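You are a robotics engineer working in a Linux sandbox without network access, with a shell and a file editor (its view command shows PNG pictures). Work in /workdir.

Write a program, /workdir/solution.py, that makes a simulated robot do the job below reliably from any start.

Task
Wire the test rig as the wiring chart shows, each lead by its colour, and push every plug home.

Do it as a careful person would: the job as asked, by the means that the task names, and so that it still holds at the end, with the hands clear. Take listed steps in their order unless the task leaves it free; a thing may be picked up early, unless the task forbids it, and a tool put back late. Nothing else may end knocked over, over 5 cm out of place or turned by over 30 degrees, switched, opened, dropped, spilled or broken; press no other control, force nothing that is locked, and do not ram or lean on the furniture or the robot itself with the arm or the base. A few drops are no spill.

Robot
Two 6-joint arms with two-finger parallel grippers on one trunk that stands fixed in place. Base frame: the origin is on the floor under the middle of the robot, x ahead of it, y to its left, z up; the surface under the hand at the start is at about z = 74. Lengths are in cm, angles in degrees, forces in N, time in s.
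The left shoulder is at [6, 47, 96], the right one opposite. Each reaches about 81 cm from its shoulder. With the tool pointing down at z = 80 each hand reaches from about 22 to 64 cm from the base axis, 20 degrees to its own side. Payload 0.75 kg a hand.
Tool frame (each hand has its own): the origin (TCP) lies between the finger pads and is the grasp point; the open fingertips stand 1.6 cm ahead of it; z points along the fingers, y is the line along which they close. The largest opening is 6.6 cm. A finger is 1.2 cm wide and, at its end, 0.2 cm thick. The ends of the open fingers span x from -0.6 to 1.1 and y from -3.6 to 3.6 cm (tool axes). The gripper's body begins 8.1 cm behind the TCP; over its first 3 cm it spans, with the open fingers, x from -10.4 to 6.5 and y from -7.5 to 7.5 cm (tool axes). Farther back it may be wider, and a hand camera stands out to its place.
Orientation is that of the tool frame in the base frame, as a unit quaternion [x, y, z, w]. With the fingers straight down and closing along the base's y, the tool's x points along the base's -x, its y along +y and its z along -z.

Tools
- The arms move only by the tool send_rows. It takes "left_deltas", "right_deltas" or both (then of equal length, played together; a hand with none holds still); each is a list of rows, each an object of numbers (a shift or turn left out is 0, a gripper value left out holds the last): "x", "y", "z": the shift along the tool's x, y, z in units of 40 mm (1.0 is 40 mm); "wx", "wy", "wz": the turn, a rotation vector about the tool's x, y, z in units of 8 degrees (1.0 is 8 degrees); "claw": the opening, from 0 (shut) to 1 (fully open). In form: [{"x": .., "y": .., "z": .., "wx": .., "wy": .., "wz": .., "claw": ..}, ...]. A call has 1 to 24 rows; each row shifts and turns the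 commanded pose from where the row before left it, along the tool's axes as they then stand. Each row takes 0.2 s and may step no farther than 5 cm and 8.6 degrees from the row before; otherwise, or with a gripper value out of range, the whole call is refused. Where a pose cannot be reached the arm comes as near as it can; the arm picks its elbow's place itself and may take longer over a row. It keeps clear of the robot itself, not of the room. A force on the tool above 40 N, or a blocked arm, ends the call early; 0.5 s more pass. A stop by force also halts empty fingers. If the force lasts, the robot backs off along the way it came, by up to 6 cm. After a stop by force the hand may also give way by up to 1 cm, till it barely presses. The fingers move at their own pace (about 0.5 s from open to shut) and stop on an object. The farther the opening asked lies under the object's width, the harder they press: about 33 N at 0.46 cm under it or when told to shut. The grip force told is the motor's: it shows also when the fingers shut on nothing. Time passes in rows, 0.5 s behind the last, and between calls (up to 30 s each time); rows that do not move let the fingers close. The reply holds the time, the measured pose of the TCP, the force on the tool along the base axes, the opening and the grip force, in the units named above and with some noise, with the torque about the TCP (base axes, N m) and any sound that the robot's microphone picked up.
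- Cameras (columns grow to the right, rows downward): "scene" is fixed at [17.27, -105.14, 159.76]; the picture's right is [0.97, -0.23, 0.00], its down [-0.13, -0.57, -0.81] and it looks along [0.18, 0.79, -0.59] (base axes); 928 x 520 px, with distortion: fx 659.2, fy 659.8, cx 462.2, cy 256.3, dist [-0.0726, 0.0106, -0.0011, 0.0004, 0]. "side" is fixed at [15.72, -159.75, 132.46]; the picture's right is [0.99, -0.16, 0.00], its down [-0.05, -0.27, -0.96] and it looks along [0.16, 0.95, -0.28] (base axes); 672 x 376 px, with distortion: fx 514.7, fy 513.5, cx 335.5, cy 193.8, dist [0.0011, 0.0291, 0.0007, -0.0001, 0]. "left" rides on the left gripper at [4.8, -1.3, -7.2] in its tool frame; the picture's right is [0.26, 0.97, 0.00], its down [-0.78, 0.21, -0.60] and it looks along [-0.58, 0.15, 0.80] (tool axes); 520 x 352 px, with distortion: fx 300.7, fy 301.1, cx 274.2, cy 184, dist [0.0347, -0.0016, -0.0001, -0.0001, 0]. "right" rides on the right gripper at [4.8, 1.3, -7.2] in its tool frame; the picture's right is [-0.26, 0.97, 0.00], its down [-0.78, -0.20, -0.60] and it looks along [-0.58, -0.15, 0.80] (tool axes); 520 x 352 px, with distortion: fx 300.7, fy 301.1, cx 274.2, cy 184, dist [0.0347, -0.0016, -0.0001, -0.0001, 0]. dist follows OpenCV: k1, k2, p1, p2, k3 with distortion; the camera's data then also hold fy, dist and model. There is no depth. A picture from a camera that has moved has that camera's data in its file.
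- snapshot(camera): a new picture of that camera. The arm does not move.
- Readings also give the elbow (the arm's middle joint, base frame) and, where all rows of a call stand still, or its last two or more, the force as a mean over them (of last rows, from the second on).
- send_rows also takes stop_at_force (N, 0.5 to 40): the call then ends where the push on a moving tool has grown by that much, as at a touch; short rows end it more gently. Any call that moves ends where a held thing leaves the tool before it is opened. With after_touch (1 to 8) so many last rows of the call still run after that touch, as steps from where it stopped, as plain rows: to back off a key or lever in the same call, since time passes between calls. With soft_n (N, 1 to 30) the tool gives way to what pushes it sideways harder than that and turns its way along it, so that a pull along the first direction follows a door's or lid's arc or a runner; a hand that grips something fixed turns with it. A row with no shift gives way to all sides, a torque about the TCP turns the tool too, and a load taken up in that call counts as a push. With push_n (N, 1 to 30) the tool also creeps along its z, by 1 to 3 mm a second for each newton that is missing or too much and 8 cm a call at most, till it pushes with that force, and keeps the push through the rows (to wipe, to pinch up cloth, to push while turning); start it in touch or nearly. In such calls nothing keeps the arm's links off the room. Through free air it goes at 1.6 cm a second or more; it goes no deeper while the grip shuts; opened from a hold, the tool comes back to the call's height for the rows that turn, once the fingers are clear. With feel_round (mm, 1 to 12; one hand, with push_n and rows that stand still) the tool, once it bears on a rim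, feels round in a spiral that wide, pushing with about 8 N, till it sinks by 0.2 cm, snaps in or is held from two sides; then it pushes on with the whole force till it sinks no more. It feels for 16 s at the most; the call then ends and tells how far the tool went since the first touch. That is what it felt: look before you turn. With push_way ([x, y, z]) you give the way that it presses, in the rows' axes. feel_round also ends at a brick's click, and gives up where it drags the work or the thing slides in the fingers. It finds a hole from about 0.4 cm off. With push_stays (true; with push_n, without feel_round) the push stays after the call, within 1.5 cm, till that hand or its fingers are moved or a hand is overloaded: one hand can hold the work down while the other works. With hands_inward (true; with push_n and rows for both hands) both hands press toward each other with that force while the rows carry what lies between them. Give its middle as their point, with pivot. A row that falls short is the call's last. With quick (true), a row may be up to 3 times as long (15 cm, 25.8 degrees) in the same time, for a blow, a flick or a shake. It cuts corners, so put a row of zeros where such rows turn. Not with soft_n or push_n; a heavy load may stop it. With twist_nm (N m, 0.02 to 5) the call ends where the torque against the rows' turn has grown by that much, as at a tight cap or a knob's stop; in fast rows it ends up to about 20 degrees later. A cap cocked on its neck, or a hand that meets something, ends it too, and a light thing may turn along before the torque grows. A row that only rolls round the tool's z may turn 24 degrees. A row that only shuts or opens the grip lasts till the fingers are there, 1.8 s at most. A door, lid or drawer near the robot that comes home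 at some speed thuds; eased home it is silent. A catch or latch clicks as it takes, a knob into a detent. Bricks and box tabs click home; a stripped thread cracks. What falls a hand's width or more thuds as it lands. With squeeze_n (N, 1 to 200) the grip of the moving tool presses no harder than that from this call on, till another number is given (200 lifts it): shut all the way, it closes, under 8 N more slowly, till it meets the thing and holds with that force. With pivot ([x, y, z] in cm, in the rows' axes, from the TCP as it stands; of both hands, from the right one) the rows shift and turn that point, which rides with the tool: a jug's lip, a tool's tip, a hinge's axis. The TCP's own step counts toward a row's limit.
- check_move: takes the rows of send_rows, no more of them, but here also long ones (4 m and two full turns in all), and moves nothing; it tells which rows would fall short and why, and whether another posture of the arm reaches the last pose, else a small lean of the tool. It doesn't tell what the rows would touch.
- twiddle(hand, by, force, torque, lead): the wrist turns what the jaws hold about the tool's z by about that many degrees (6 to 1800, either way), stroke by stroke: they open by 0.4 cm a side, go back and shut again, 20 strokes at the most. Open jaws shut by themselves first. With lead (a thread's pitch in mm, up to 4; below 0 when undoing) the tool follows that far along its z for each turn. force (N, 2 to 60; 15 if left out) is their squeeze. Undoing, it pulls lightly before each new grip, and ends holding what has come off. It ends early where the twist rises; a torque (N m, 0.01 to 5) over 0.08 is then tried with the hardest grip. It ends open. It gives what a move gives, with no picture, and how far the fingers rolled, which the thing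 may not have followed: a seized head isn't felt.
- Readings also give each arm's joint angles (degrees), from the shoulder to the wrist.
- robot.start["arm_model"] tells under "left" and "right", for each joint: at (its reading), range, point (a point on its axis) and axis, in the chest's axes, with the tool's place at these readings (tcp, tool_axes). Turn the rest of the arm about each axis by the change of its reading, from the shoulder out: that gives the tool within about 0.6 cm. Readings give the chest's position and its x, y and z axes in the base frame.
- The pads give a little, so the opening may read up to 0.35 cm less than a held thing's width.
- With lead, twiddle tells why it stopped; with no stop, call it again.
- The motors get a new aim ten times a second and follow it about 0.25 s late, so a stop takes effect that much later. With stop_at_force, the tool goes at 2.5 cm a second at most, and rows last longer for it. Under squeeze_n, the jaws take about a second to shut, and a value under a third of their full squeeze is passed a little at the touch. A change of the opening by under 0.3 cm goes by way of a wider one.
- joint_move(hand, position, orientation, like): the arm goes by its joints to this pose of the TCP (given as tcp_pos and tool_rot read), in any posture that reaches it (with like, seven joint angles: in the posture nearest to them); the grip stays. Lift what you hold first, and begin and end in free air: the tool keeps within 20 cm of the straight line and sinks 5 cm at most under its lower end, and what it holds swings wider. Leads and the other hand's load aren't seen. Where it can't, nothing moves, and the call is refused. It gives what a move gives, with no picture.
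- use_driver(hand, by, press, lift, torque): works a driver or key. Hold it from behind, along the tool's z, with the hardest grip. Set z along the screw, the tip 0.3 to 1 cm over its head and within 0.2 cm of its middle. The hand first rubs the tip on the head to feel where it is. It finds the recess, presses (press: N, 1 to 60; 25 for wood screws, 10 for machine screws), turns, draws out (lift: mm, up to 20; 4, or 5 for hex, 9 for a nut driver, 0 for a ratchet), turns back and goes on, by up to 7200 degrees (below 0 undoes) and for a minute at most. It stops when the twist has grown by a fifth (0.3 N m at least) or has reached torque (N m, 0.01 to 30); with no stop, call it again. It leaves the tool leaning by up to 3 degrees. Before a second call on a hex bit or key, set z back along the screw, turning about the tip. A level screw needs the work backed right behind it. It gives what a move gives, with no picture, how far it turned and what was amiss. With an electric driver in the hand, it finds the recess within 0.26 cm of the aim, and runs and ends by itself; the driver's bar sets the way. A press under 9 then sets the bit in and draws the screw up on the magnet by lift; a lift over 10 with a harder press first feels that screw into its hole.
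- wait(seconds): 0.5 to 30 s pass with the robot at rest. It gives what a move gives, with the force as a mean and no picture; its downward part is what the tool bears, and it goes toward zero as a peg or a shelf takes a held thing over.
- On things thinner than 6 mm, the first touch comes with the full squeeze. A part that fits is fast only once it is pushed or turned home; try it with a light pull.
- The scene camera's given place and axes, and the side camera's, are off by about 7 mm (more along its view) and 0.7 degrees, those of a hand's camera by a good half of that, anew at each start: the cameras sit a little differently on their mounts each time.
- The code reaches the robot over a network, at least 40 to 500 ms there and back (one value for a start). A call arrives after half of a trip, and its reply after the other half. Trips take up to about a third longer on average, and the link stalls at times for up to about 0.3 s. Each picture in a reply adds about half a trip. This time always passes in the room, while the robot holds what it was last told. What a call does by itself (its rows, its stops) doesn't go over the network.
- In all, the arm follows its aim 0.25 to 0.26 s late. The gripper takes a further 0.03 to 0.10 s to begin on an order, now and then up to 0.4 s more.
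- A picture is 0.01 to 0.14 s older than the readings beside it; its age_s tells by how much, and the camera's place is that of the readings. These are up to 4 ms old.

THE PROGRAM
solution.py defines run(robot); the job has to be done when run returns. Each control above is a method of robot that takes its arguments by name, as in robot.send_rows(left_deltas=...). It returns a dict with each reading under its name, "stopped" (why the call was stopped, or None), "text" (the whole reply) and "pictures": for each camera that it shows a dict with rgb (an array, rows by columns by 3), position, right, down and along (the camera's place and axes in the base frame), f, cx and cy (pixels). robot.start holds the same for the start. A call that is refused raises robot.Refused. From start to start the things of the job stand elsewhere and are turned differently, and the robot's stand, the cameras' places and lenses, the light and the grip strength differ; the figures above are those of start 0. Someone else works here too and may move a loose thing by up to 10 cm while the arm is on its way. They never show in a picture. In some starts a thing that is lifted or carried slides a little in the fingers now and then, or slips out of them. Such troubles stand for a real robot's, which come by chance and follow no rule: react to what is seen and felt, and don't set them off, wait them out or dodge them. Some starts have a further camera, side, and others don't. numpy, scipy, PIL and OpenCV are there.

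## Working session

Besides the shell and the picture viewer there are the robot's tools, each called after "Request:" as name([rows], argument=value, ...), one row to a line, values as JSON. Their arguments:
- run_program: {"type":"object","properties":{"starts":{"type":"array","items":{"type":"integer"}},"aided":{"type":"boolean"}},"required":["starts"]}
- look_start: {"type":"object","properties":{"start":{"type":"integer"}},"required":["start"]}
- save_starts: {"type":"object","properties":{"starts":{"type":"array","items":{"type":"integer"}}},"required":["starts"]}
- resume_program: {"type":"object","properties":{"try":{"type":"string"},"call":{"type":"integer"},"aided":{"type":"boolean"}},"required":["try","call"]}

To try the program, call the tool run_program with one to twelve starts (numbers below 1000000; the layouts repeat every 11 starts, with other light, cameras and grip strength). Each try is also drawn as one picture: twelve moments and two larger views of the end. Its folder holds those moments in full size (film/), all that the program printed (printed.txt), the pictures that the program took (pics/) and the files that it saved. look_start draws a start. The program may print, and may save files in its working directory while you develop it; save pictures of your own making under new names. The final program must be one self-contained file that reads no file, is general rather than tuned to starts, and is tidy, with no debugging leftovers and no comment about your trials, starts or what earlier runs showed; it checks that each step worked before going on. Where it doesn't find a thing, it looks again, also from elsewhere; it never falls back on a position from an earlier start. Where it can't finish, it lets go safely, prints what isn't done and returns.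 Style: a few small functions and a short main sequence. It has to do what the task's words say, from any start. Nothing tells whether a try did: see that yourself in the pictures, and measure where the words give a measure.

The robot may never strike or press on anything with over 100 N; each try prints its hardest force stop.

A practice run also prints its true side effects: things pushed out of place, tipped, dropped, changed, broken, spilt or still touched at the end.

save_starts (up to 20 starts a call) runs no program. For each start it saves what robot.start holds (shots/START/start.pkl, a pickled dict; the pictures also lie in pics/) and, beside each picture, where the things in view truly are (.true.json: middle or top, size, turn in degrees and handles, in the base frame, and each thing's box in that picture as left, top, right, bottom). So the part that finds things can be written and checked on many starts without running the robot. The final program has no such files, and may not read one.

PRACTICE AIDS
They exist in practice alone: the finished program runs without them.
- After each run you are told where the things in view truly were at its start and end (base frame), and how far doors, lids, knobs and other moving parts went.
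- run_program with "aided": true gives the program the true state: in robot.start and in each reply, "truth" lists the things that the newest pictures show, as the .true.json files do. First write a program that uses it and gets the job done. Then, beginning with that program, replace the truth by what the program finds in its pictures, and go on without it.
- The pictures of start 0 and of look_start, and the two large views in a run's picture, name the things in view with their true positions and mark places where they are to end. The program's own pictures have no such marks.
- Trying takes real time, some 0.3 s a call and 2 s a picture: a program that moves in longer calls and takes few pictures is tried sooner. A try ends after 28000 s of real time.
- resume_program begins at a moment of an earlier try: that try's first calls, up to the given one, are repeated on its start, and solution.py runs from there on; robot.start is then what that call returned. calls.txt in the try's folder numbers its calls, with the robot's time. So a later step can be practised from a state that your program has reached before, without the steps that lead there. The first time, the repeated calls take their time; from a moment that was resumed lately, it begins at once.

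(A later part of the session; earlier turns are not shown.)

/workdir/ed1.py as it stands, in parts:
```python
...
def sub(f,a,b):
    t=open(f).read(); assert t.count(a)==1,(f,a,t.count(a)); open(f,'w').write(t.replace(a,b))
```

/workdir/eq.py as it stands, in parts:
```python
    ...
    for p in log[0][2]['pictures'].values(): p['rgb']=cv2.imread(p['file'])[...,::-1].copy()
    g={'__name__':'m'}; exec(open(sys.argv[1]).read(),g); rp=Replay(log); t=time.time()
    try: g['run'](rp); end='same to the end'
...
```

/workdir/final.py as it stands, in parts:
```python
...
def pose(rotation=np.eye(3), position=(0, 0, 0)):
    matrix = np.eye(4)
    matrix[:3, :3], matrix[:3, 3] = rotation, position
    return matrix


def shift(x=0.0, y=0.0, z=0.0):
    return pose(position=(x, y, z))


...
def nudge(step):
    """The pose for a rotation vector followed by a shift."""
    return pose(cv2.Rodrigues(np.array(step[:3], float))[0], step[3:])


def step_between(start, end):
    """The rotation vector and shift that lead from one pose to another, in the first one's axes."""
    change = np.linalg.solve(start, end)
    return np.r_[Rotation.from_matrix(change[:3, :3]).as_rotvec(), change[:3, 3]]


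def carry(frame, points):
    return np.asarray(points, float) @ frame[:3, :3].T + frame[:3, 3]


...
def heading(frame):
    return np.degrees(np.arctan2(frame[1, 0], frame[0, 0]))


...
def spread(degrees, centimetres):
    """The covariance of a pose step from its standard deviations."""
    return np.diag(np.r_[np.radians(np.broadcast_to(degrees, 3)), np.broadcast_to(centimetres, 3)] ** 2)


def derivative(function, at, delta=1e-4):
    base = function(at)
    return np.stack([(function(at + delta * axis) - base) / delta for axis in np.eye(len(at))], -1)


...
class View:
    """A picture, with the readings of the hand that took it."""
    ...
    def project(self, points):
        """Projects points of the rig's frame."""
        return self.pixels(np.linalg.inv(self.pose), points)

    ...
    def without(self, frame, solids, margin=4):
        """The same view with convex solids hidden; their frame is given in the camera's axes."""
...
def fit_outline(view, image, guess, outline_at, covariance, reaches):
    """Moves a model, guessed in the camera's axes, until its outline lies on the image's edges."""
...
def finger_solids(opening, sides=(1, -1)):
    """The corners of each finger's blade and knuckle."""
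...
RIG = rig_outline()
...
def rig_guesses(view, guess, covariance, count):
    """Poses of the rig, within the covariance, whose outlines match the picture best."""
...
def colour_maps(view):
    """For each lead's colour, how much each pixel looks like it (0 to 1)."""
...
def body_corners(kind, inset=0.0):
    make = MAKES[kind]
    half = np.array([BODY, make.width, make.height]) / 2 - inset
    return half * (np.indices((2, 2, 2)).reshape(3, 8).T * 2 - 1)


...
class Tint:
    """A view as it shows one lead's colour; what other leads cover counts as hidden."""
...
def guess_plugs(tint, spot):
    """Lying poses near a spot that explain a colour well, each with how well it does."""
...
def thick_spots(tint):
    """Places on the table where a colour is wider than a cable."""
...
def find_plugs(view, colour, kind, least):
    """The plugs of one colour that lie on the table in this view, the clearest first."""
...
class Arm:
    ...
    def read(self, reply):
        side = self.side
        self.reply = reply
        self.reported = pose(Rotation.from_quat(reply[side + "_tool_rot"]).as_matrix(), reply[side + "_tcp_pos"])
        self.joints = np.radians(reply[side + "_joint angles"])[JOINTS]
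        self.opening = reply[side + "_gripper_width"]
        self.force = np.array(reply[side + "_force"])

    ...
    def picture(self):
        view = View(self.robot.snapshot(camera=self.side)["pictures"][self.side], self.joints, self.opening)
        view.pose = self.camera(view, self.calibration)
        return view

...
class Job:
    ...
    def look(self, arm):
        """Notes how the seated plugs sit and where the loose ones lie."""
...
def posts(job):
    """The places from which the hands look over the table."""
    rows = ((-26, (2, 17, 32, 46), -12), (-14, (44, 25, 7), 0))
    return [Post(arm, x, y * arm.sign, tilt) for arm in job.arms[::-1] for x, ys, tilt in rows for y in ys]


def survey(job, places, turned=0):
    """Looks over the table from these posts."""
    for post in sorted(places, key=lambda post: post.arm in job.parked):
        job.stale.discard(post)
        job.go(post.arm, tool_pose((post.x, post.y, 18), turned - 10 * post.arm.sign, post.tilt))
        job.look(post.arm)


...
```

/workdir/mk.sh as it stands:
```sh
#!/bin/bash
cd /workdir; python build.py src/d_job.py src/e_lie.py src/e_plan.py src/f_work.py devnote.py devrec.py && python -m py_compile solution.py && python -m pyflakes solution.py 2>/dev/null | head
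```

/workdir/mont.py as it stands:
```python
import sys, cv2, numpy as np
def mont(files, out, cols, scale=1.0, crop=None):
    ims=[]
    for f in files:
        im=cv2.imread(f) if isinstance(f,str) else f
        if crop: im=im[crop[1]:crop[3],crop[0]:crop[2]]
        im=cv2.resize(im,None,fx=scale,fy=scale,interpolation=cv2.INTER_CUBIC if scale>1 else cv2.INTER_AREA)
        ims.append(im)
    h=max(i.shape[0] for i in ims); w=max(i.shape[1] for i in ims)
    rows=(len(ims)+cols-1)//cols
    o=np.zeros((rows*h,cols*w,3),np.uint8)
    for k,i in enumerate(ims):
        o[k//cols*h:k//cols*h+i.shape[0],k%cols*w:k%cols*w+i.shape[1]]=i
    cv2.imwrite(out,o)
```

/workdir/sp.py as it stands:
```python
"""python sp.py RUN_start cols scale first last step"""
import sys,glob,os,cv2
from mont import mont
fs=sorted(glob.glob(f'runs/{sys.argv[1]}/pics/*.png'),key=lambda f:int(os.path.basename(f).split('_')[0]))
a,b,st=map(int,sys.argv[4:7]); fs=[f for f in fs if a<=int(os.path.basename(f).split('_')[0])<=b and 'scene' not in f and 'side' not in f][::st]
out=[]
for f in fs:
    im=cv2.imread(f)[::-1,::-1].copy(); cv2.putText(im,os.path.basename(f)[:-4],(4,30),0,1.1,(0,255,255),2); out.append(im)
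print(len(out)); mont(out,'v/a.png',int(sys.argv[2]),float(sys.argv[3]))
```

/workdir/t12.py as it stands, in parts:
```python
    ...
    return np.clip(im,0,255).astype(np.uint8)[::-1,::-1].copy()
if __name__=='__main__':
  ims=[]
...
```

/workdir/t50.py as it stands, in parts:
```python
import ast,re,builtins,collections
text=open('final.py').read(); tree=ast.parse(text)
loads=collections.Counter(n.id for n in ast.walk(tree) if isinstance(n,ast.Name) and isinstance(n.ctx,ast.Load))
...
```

View /workdir/v/a.png

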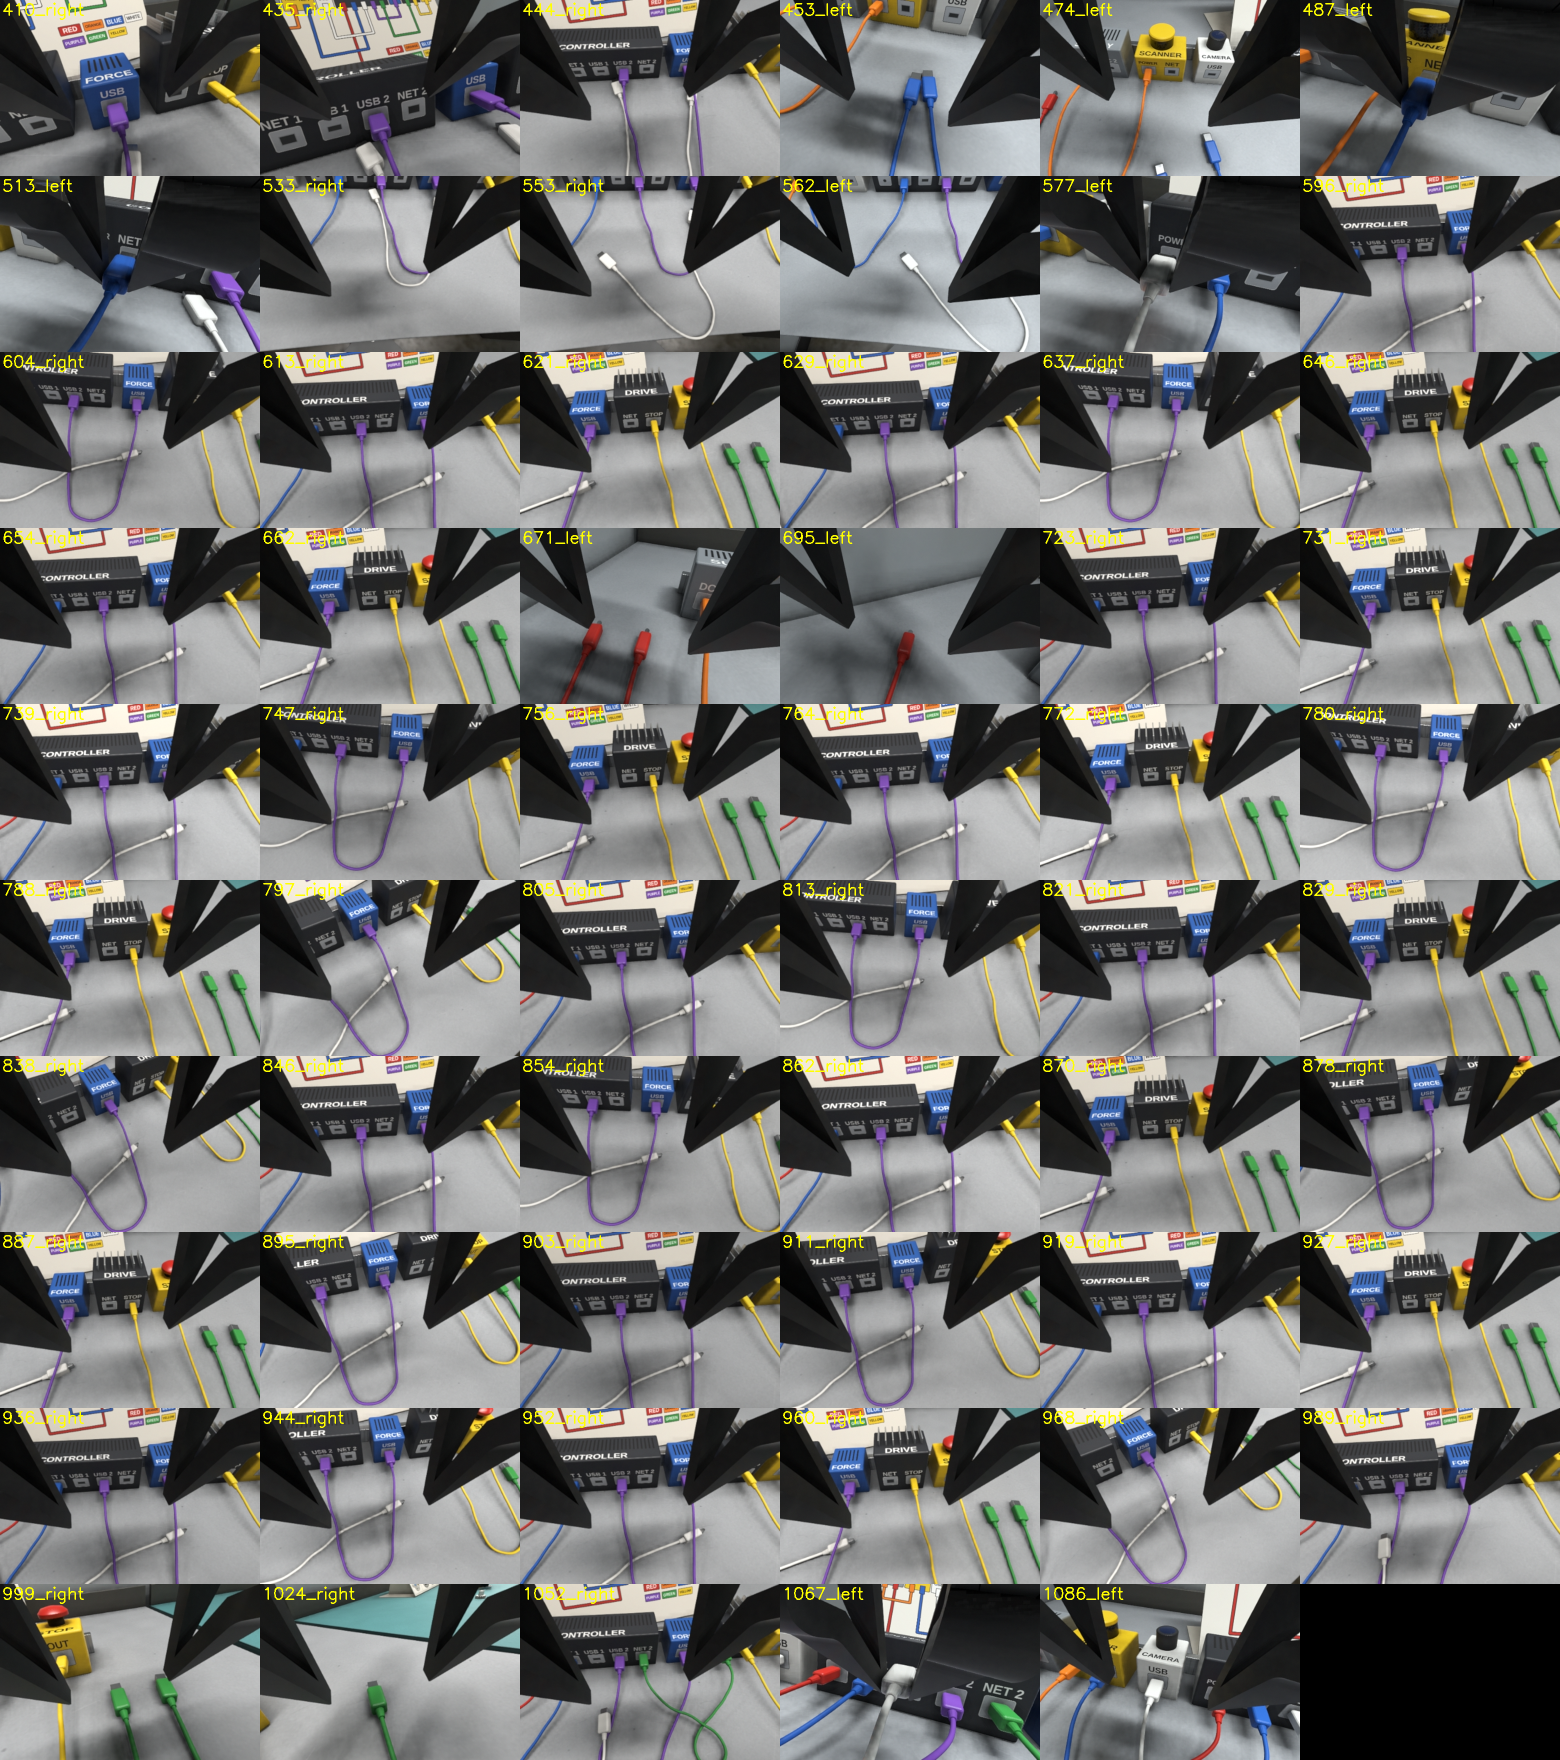

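```bash
cd /workdir && ls runs/030_start210/pics | grep png | sort -n | awk -F_ '$1>=590 && $1<=630' | tr '\n' ' '; cat runs/030_start210/pics/604_right.json | head -c 700; cat > t51.py <<'E'
"""offline detector on a tidy run's pictures: python t51.py RUN_start colour kind idx..."""
import sys,json,glob,cv2,numpy as np
from mont import mont
np.set_printoptions(precision=2,suppress=True,linewidth=200)
g={'__name__':'m'}; exec(open('final.py').read(),g); globals().update({k:v for k,v in g.items() if k!='__name__'})
def load(run,i):
    f=glob.glob(f'runs/{run}/pics/{i:03d}_*.png')[0]; c=json.load(open(f[:-4]+'.json')); c['rgb']=cv2.imread(f)[...,::-1].copy()
    s=int(run.split('start')[1]); y0=5.0 if s%11 in (3,4,6,7,8) else 0.0; x0=55.2 if s%11 in (0,1,2,6,9,10) else 50.2
    v=View(c); v.pose=shift(-x0,-y0-1.6,-74)@v.reported; sg=1 if 'right' in f else -1
    mount=pose(Rotation.from_matrix(np.array([[-0.26*sg,0.97,0],[-0.78,-0.2*sg,-0.6],[-0.58,-0.15*sg,0.8]]).T).as_matrix(),(4.8,1.3*sg,-7.2))
    v=v.without(np.linalg.inv(mount),finger_solids(6.6),10)
    guess=np.linalg.inv(v.pose); lever=derivative(lambda st:step_between(guess,nudge(st)@guess),np.zeros(6)); cov=lever@spread(3,0.8)@lever.T
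    fit=max((fit_outline(v,v.rgb,st,lambda _:RIG,cov,(7,4,3,2)) for st in rig_guesses(v,guess,cov,200)),key=lambda e:e.agreeing)
    v.pose=np.linalg.inv(fit.pose); v.maps=colour_maps(v); return v,fit
if __name__=='__main__':
  run,colour,kind=sys.argv[1:4]; ims=[]
  for i in map(int,sys.argv[4:]):
    v,fit=load(run,i); tint=Tint(v,colour,kind); spots=thick_spots(tint)
    print(i,'reg',fit.agreeing,round(fit.share,2),v.pose[:3,3],'spots',[s[:2].round(1).tolist() for s in spots],'scores',[round(float(s),2) for sp in spots for _,s in guess_plugs(tint,sp)])
    im=v.picture['rgb'][...,::-1].copy(); big=cv2.resize(im,None,fx=3,fy=3,interpolation=cv2.INTER_CUBIC); ps=find_plugs(v,colour,kind,0.05)
    for p in ps:
        print('    ',p.pose[:3,3],round(heading(p.pose)),round(p.quality,2))
        for q in v.project(carry(p.pose,body_corners(kind))): cv2.circle(big,tuple((q*3+1).astype(int)),2,(0,0,255),-1)
    u,w=(v.project([-9,-15,0.7])*3).astype(int); m=cv2.resize((v.maps[colour]*v.clear*255).astype(np.uint8),None,fx=3,fy=3)
    for a in (big,np.dstack([m]*3)):
        t=cv2.copyMakeBorder(a,400,400,400,400,0)[w+250:w+550,u+225:u+575][::-1,::-1].copy(); cv2.putText(t,str(i),(4,22),0,0.8,(0,255,255),2); ims.append(t)
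  mont(ims,'v/a.png',4,1.0)
E
python t51.py 030_start210 white usb 596 604 621 637 797 838 911 968
```

```text
591_left.png 594_right.png 596_right.png 598_right.png 600_right.png 602_right.png 604_right.png 607_right.png 609_right.png 611_right.png 613_right.png 615_right.png 617_right.png 619_right.png 621_right.png 623_right.png 625_right.png 627_right.png 629_right.png {"position": [36.11, -12.24, 101.76], "right": [0.0729, 0.9973, 0.0064], "down": [0.9296, -0.0702, 0.3619], "along": [0.3614, -0.0203, -0.9322], "f": 300.7, "cx": 274.2, "cy": 184.0, "fy": 301.1, "dist": [0.0347, -0.0016, -0.0001, -0.0001, 0], "model": "radial", "age_s": 0.124}596 reg 141 0.83 [-19.25  -6.69  25.39] spots [[-7.0, -6.9], [-10.4, -17.1], [-10.9, -15.1]] scores [0.51, 0.38, 0.84, 0.59, 0.87, 0.71]
     [-10.97 -15.75   0.9 ] -72 0.47
604 reg 145 0.81 [-20.28 -13.34  26.94] spots [[-10.4, -16.6]] scores [0.51, 0.39]
621 reg 99 0.77 [-19.13 -24.93  25.38] spots [[-10.9, -14.1], [-6.9, -31.9]] scores [0.81, 0.77, 0.44, 0.44]
     [-10.78 -13.69   0.6 ] 95 0.16
637 reg 147 0.81 [-20.47 -13.53  26.79] spots [] scores []
797 reg 149 0.83 [-18.42  -7.66  27.03] spots [[-10.3, -16.9], [-10.9, -15.0]] scores [0.6, 0.54, 0.67, 0.52]
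     [-10.95 -15.74   0.9 ] -73 0.35
838 reg 144 0.84 [-18.9   -8.13  27.08] spots [[-10.4, -16.9]] scores [0.65, 0.56]
     [-10.97 -15.73   0.9 ] -72 0.39
911 reg 136 0.8 [-20.16 -10.77  26.96] spots [] scores []
968 reg 156 0.83 [-18.8   -8.09  26.91] spots [[-10.9, -15.1], [-10.4, -17.0]] scores [0.71, 0.54, 0.69, 0.54]
     [-10.99 -15.74   0.9 ] -72 0.43
```

View /workdir/v/a.png

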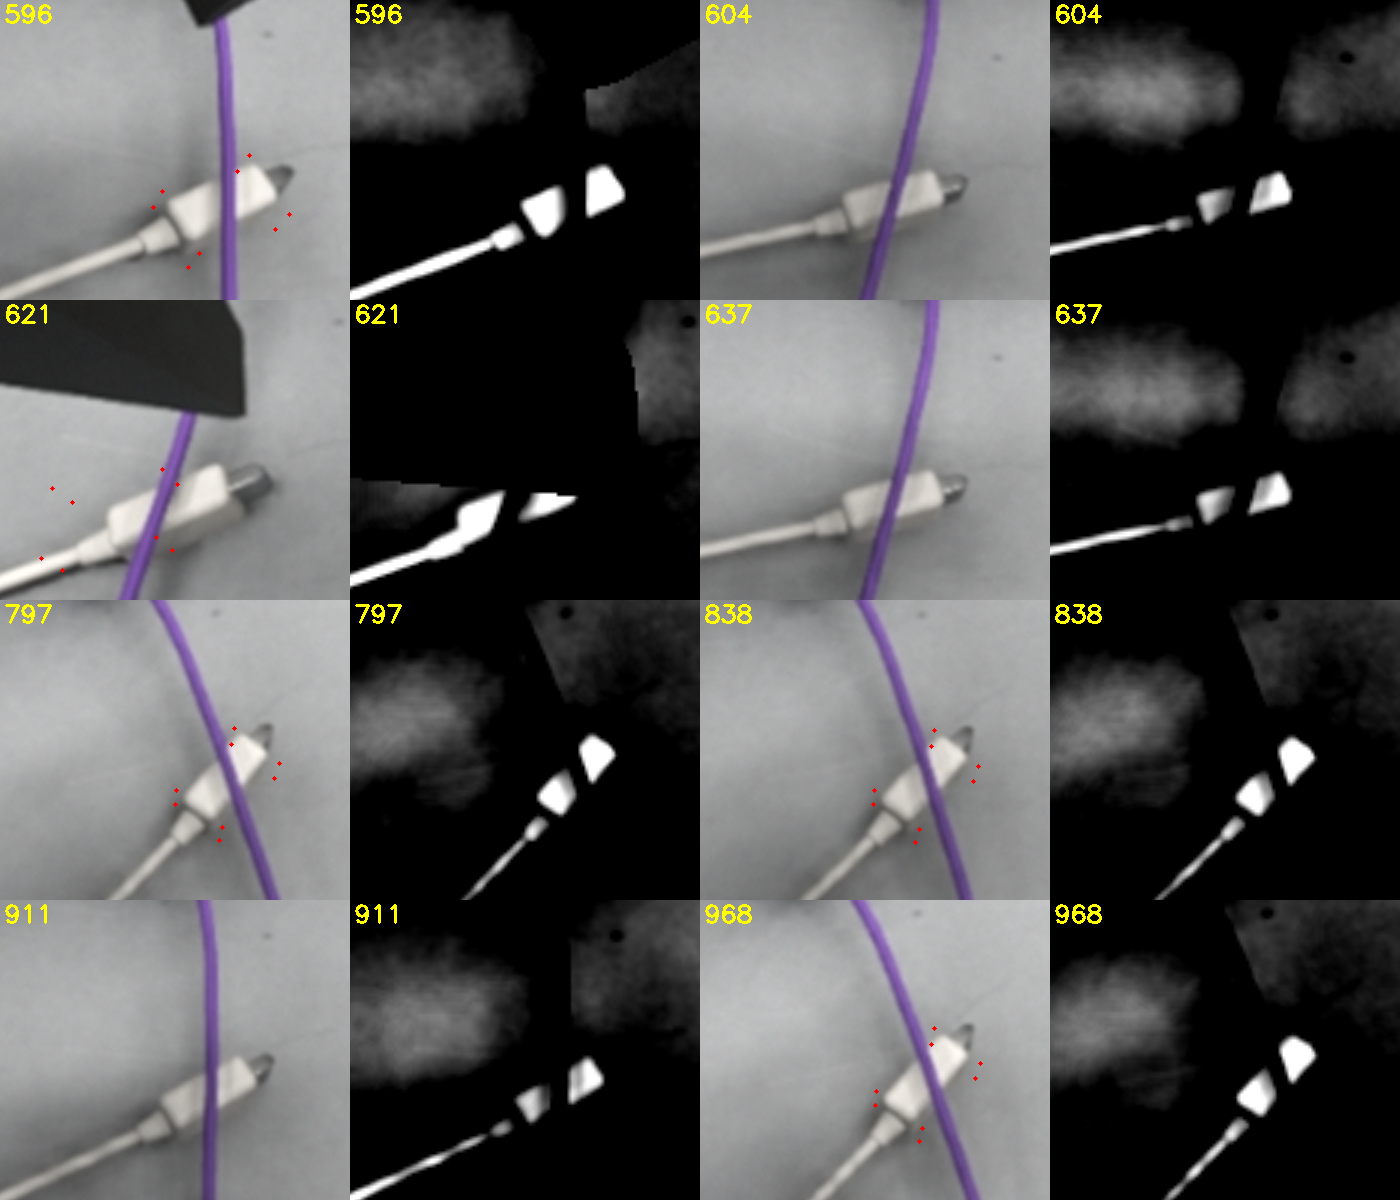

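```bash
cd /workdir && python sp.py 030_start210 6 0.5 24 412 2
```

```text
46
```

View /workdir/v/a.png

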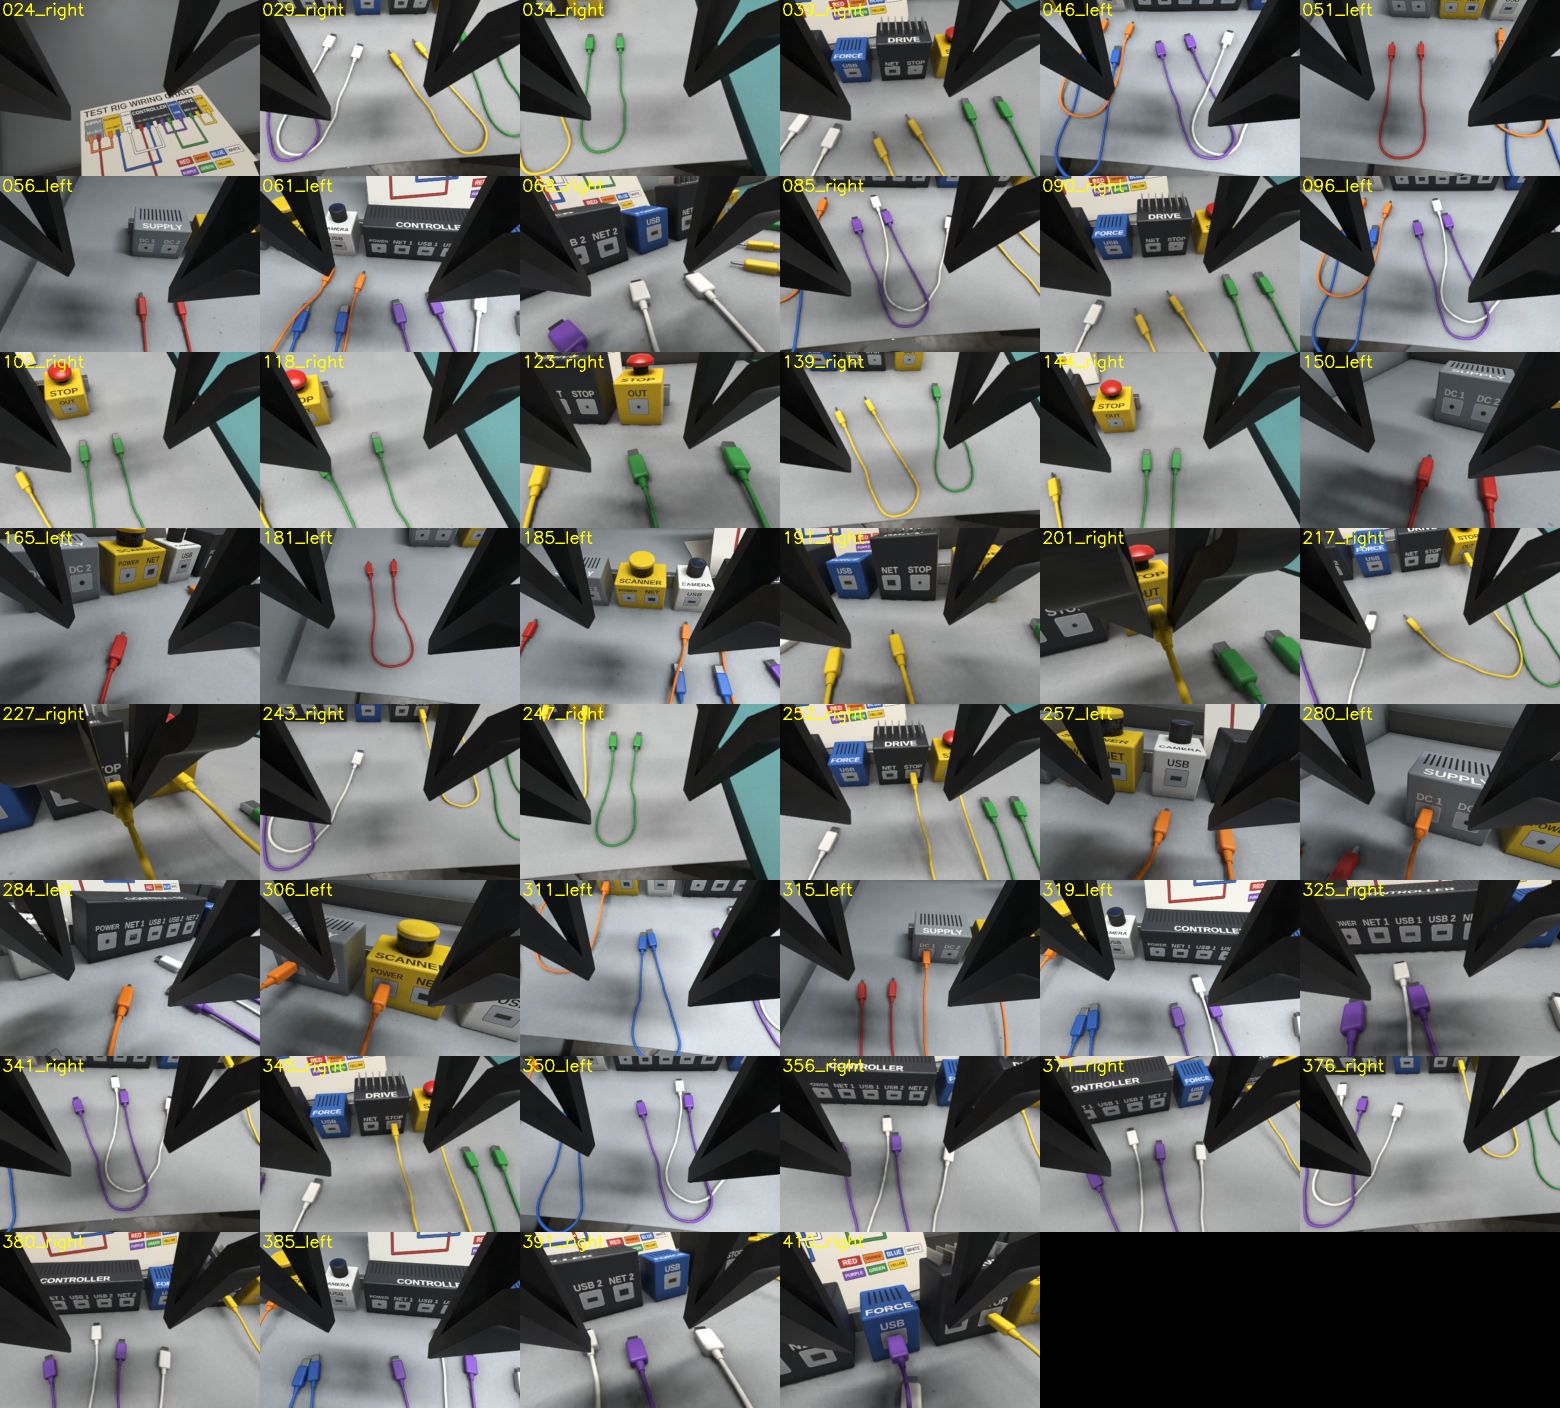

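```bash
cd /workdir && cat > e56.py <<'E'
from ed1 import sub
sub('src/d_job.py','''    """Looks over the table from these posts."""''','''    """Looks over the table from these posts; a view of a plug that keeps giving trouble is good enough to plan by."""''')
sub('src/d_job.py','''        job.look(post.arm)
''','''        view = job.look(post.arm)
        if any(plug.view is view and job.setbacks[plug.colour] > 0.4 for plug in job.plugs):
            job.fresh.append(view)
''')
E
python e56.py && ./mk.sh && cp -r src src_031 && python fin.py && OMP_NUM_THREADS=1 python eq.py final.py 029_start126:120
```

```text
2230 lines; longest 120
029_start126 120 119 Differs('log ended') worst 0.0e+00 60 s
```

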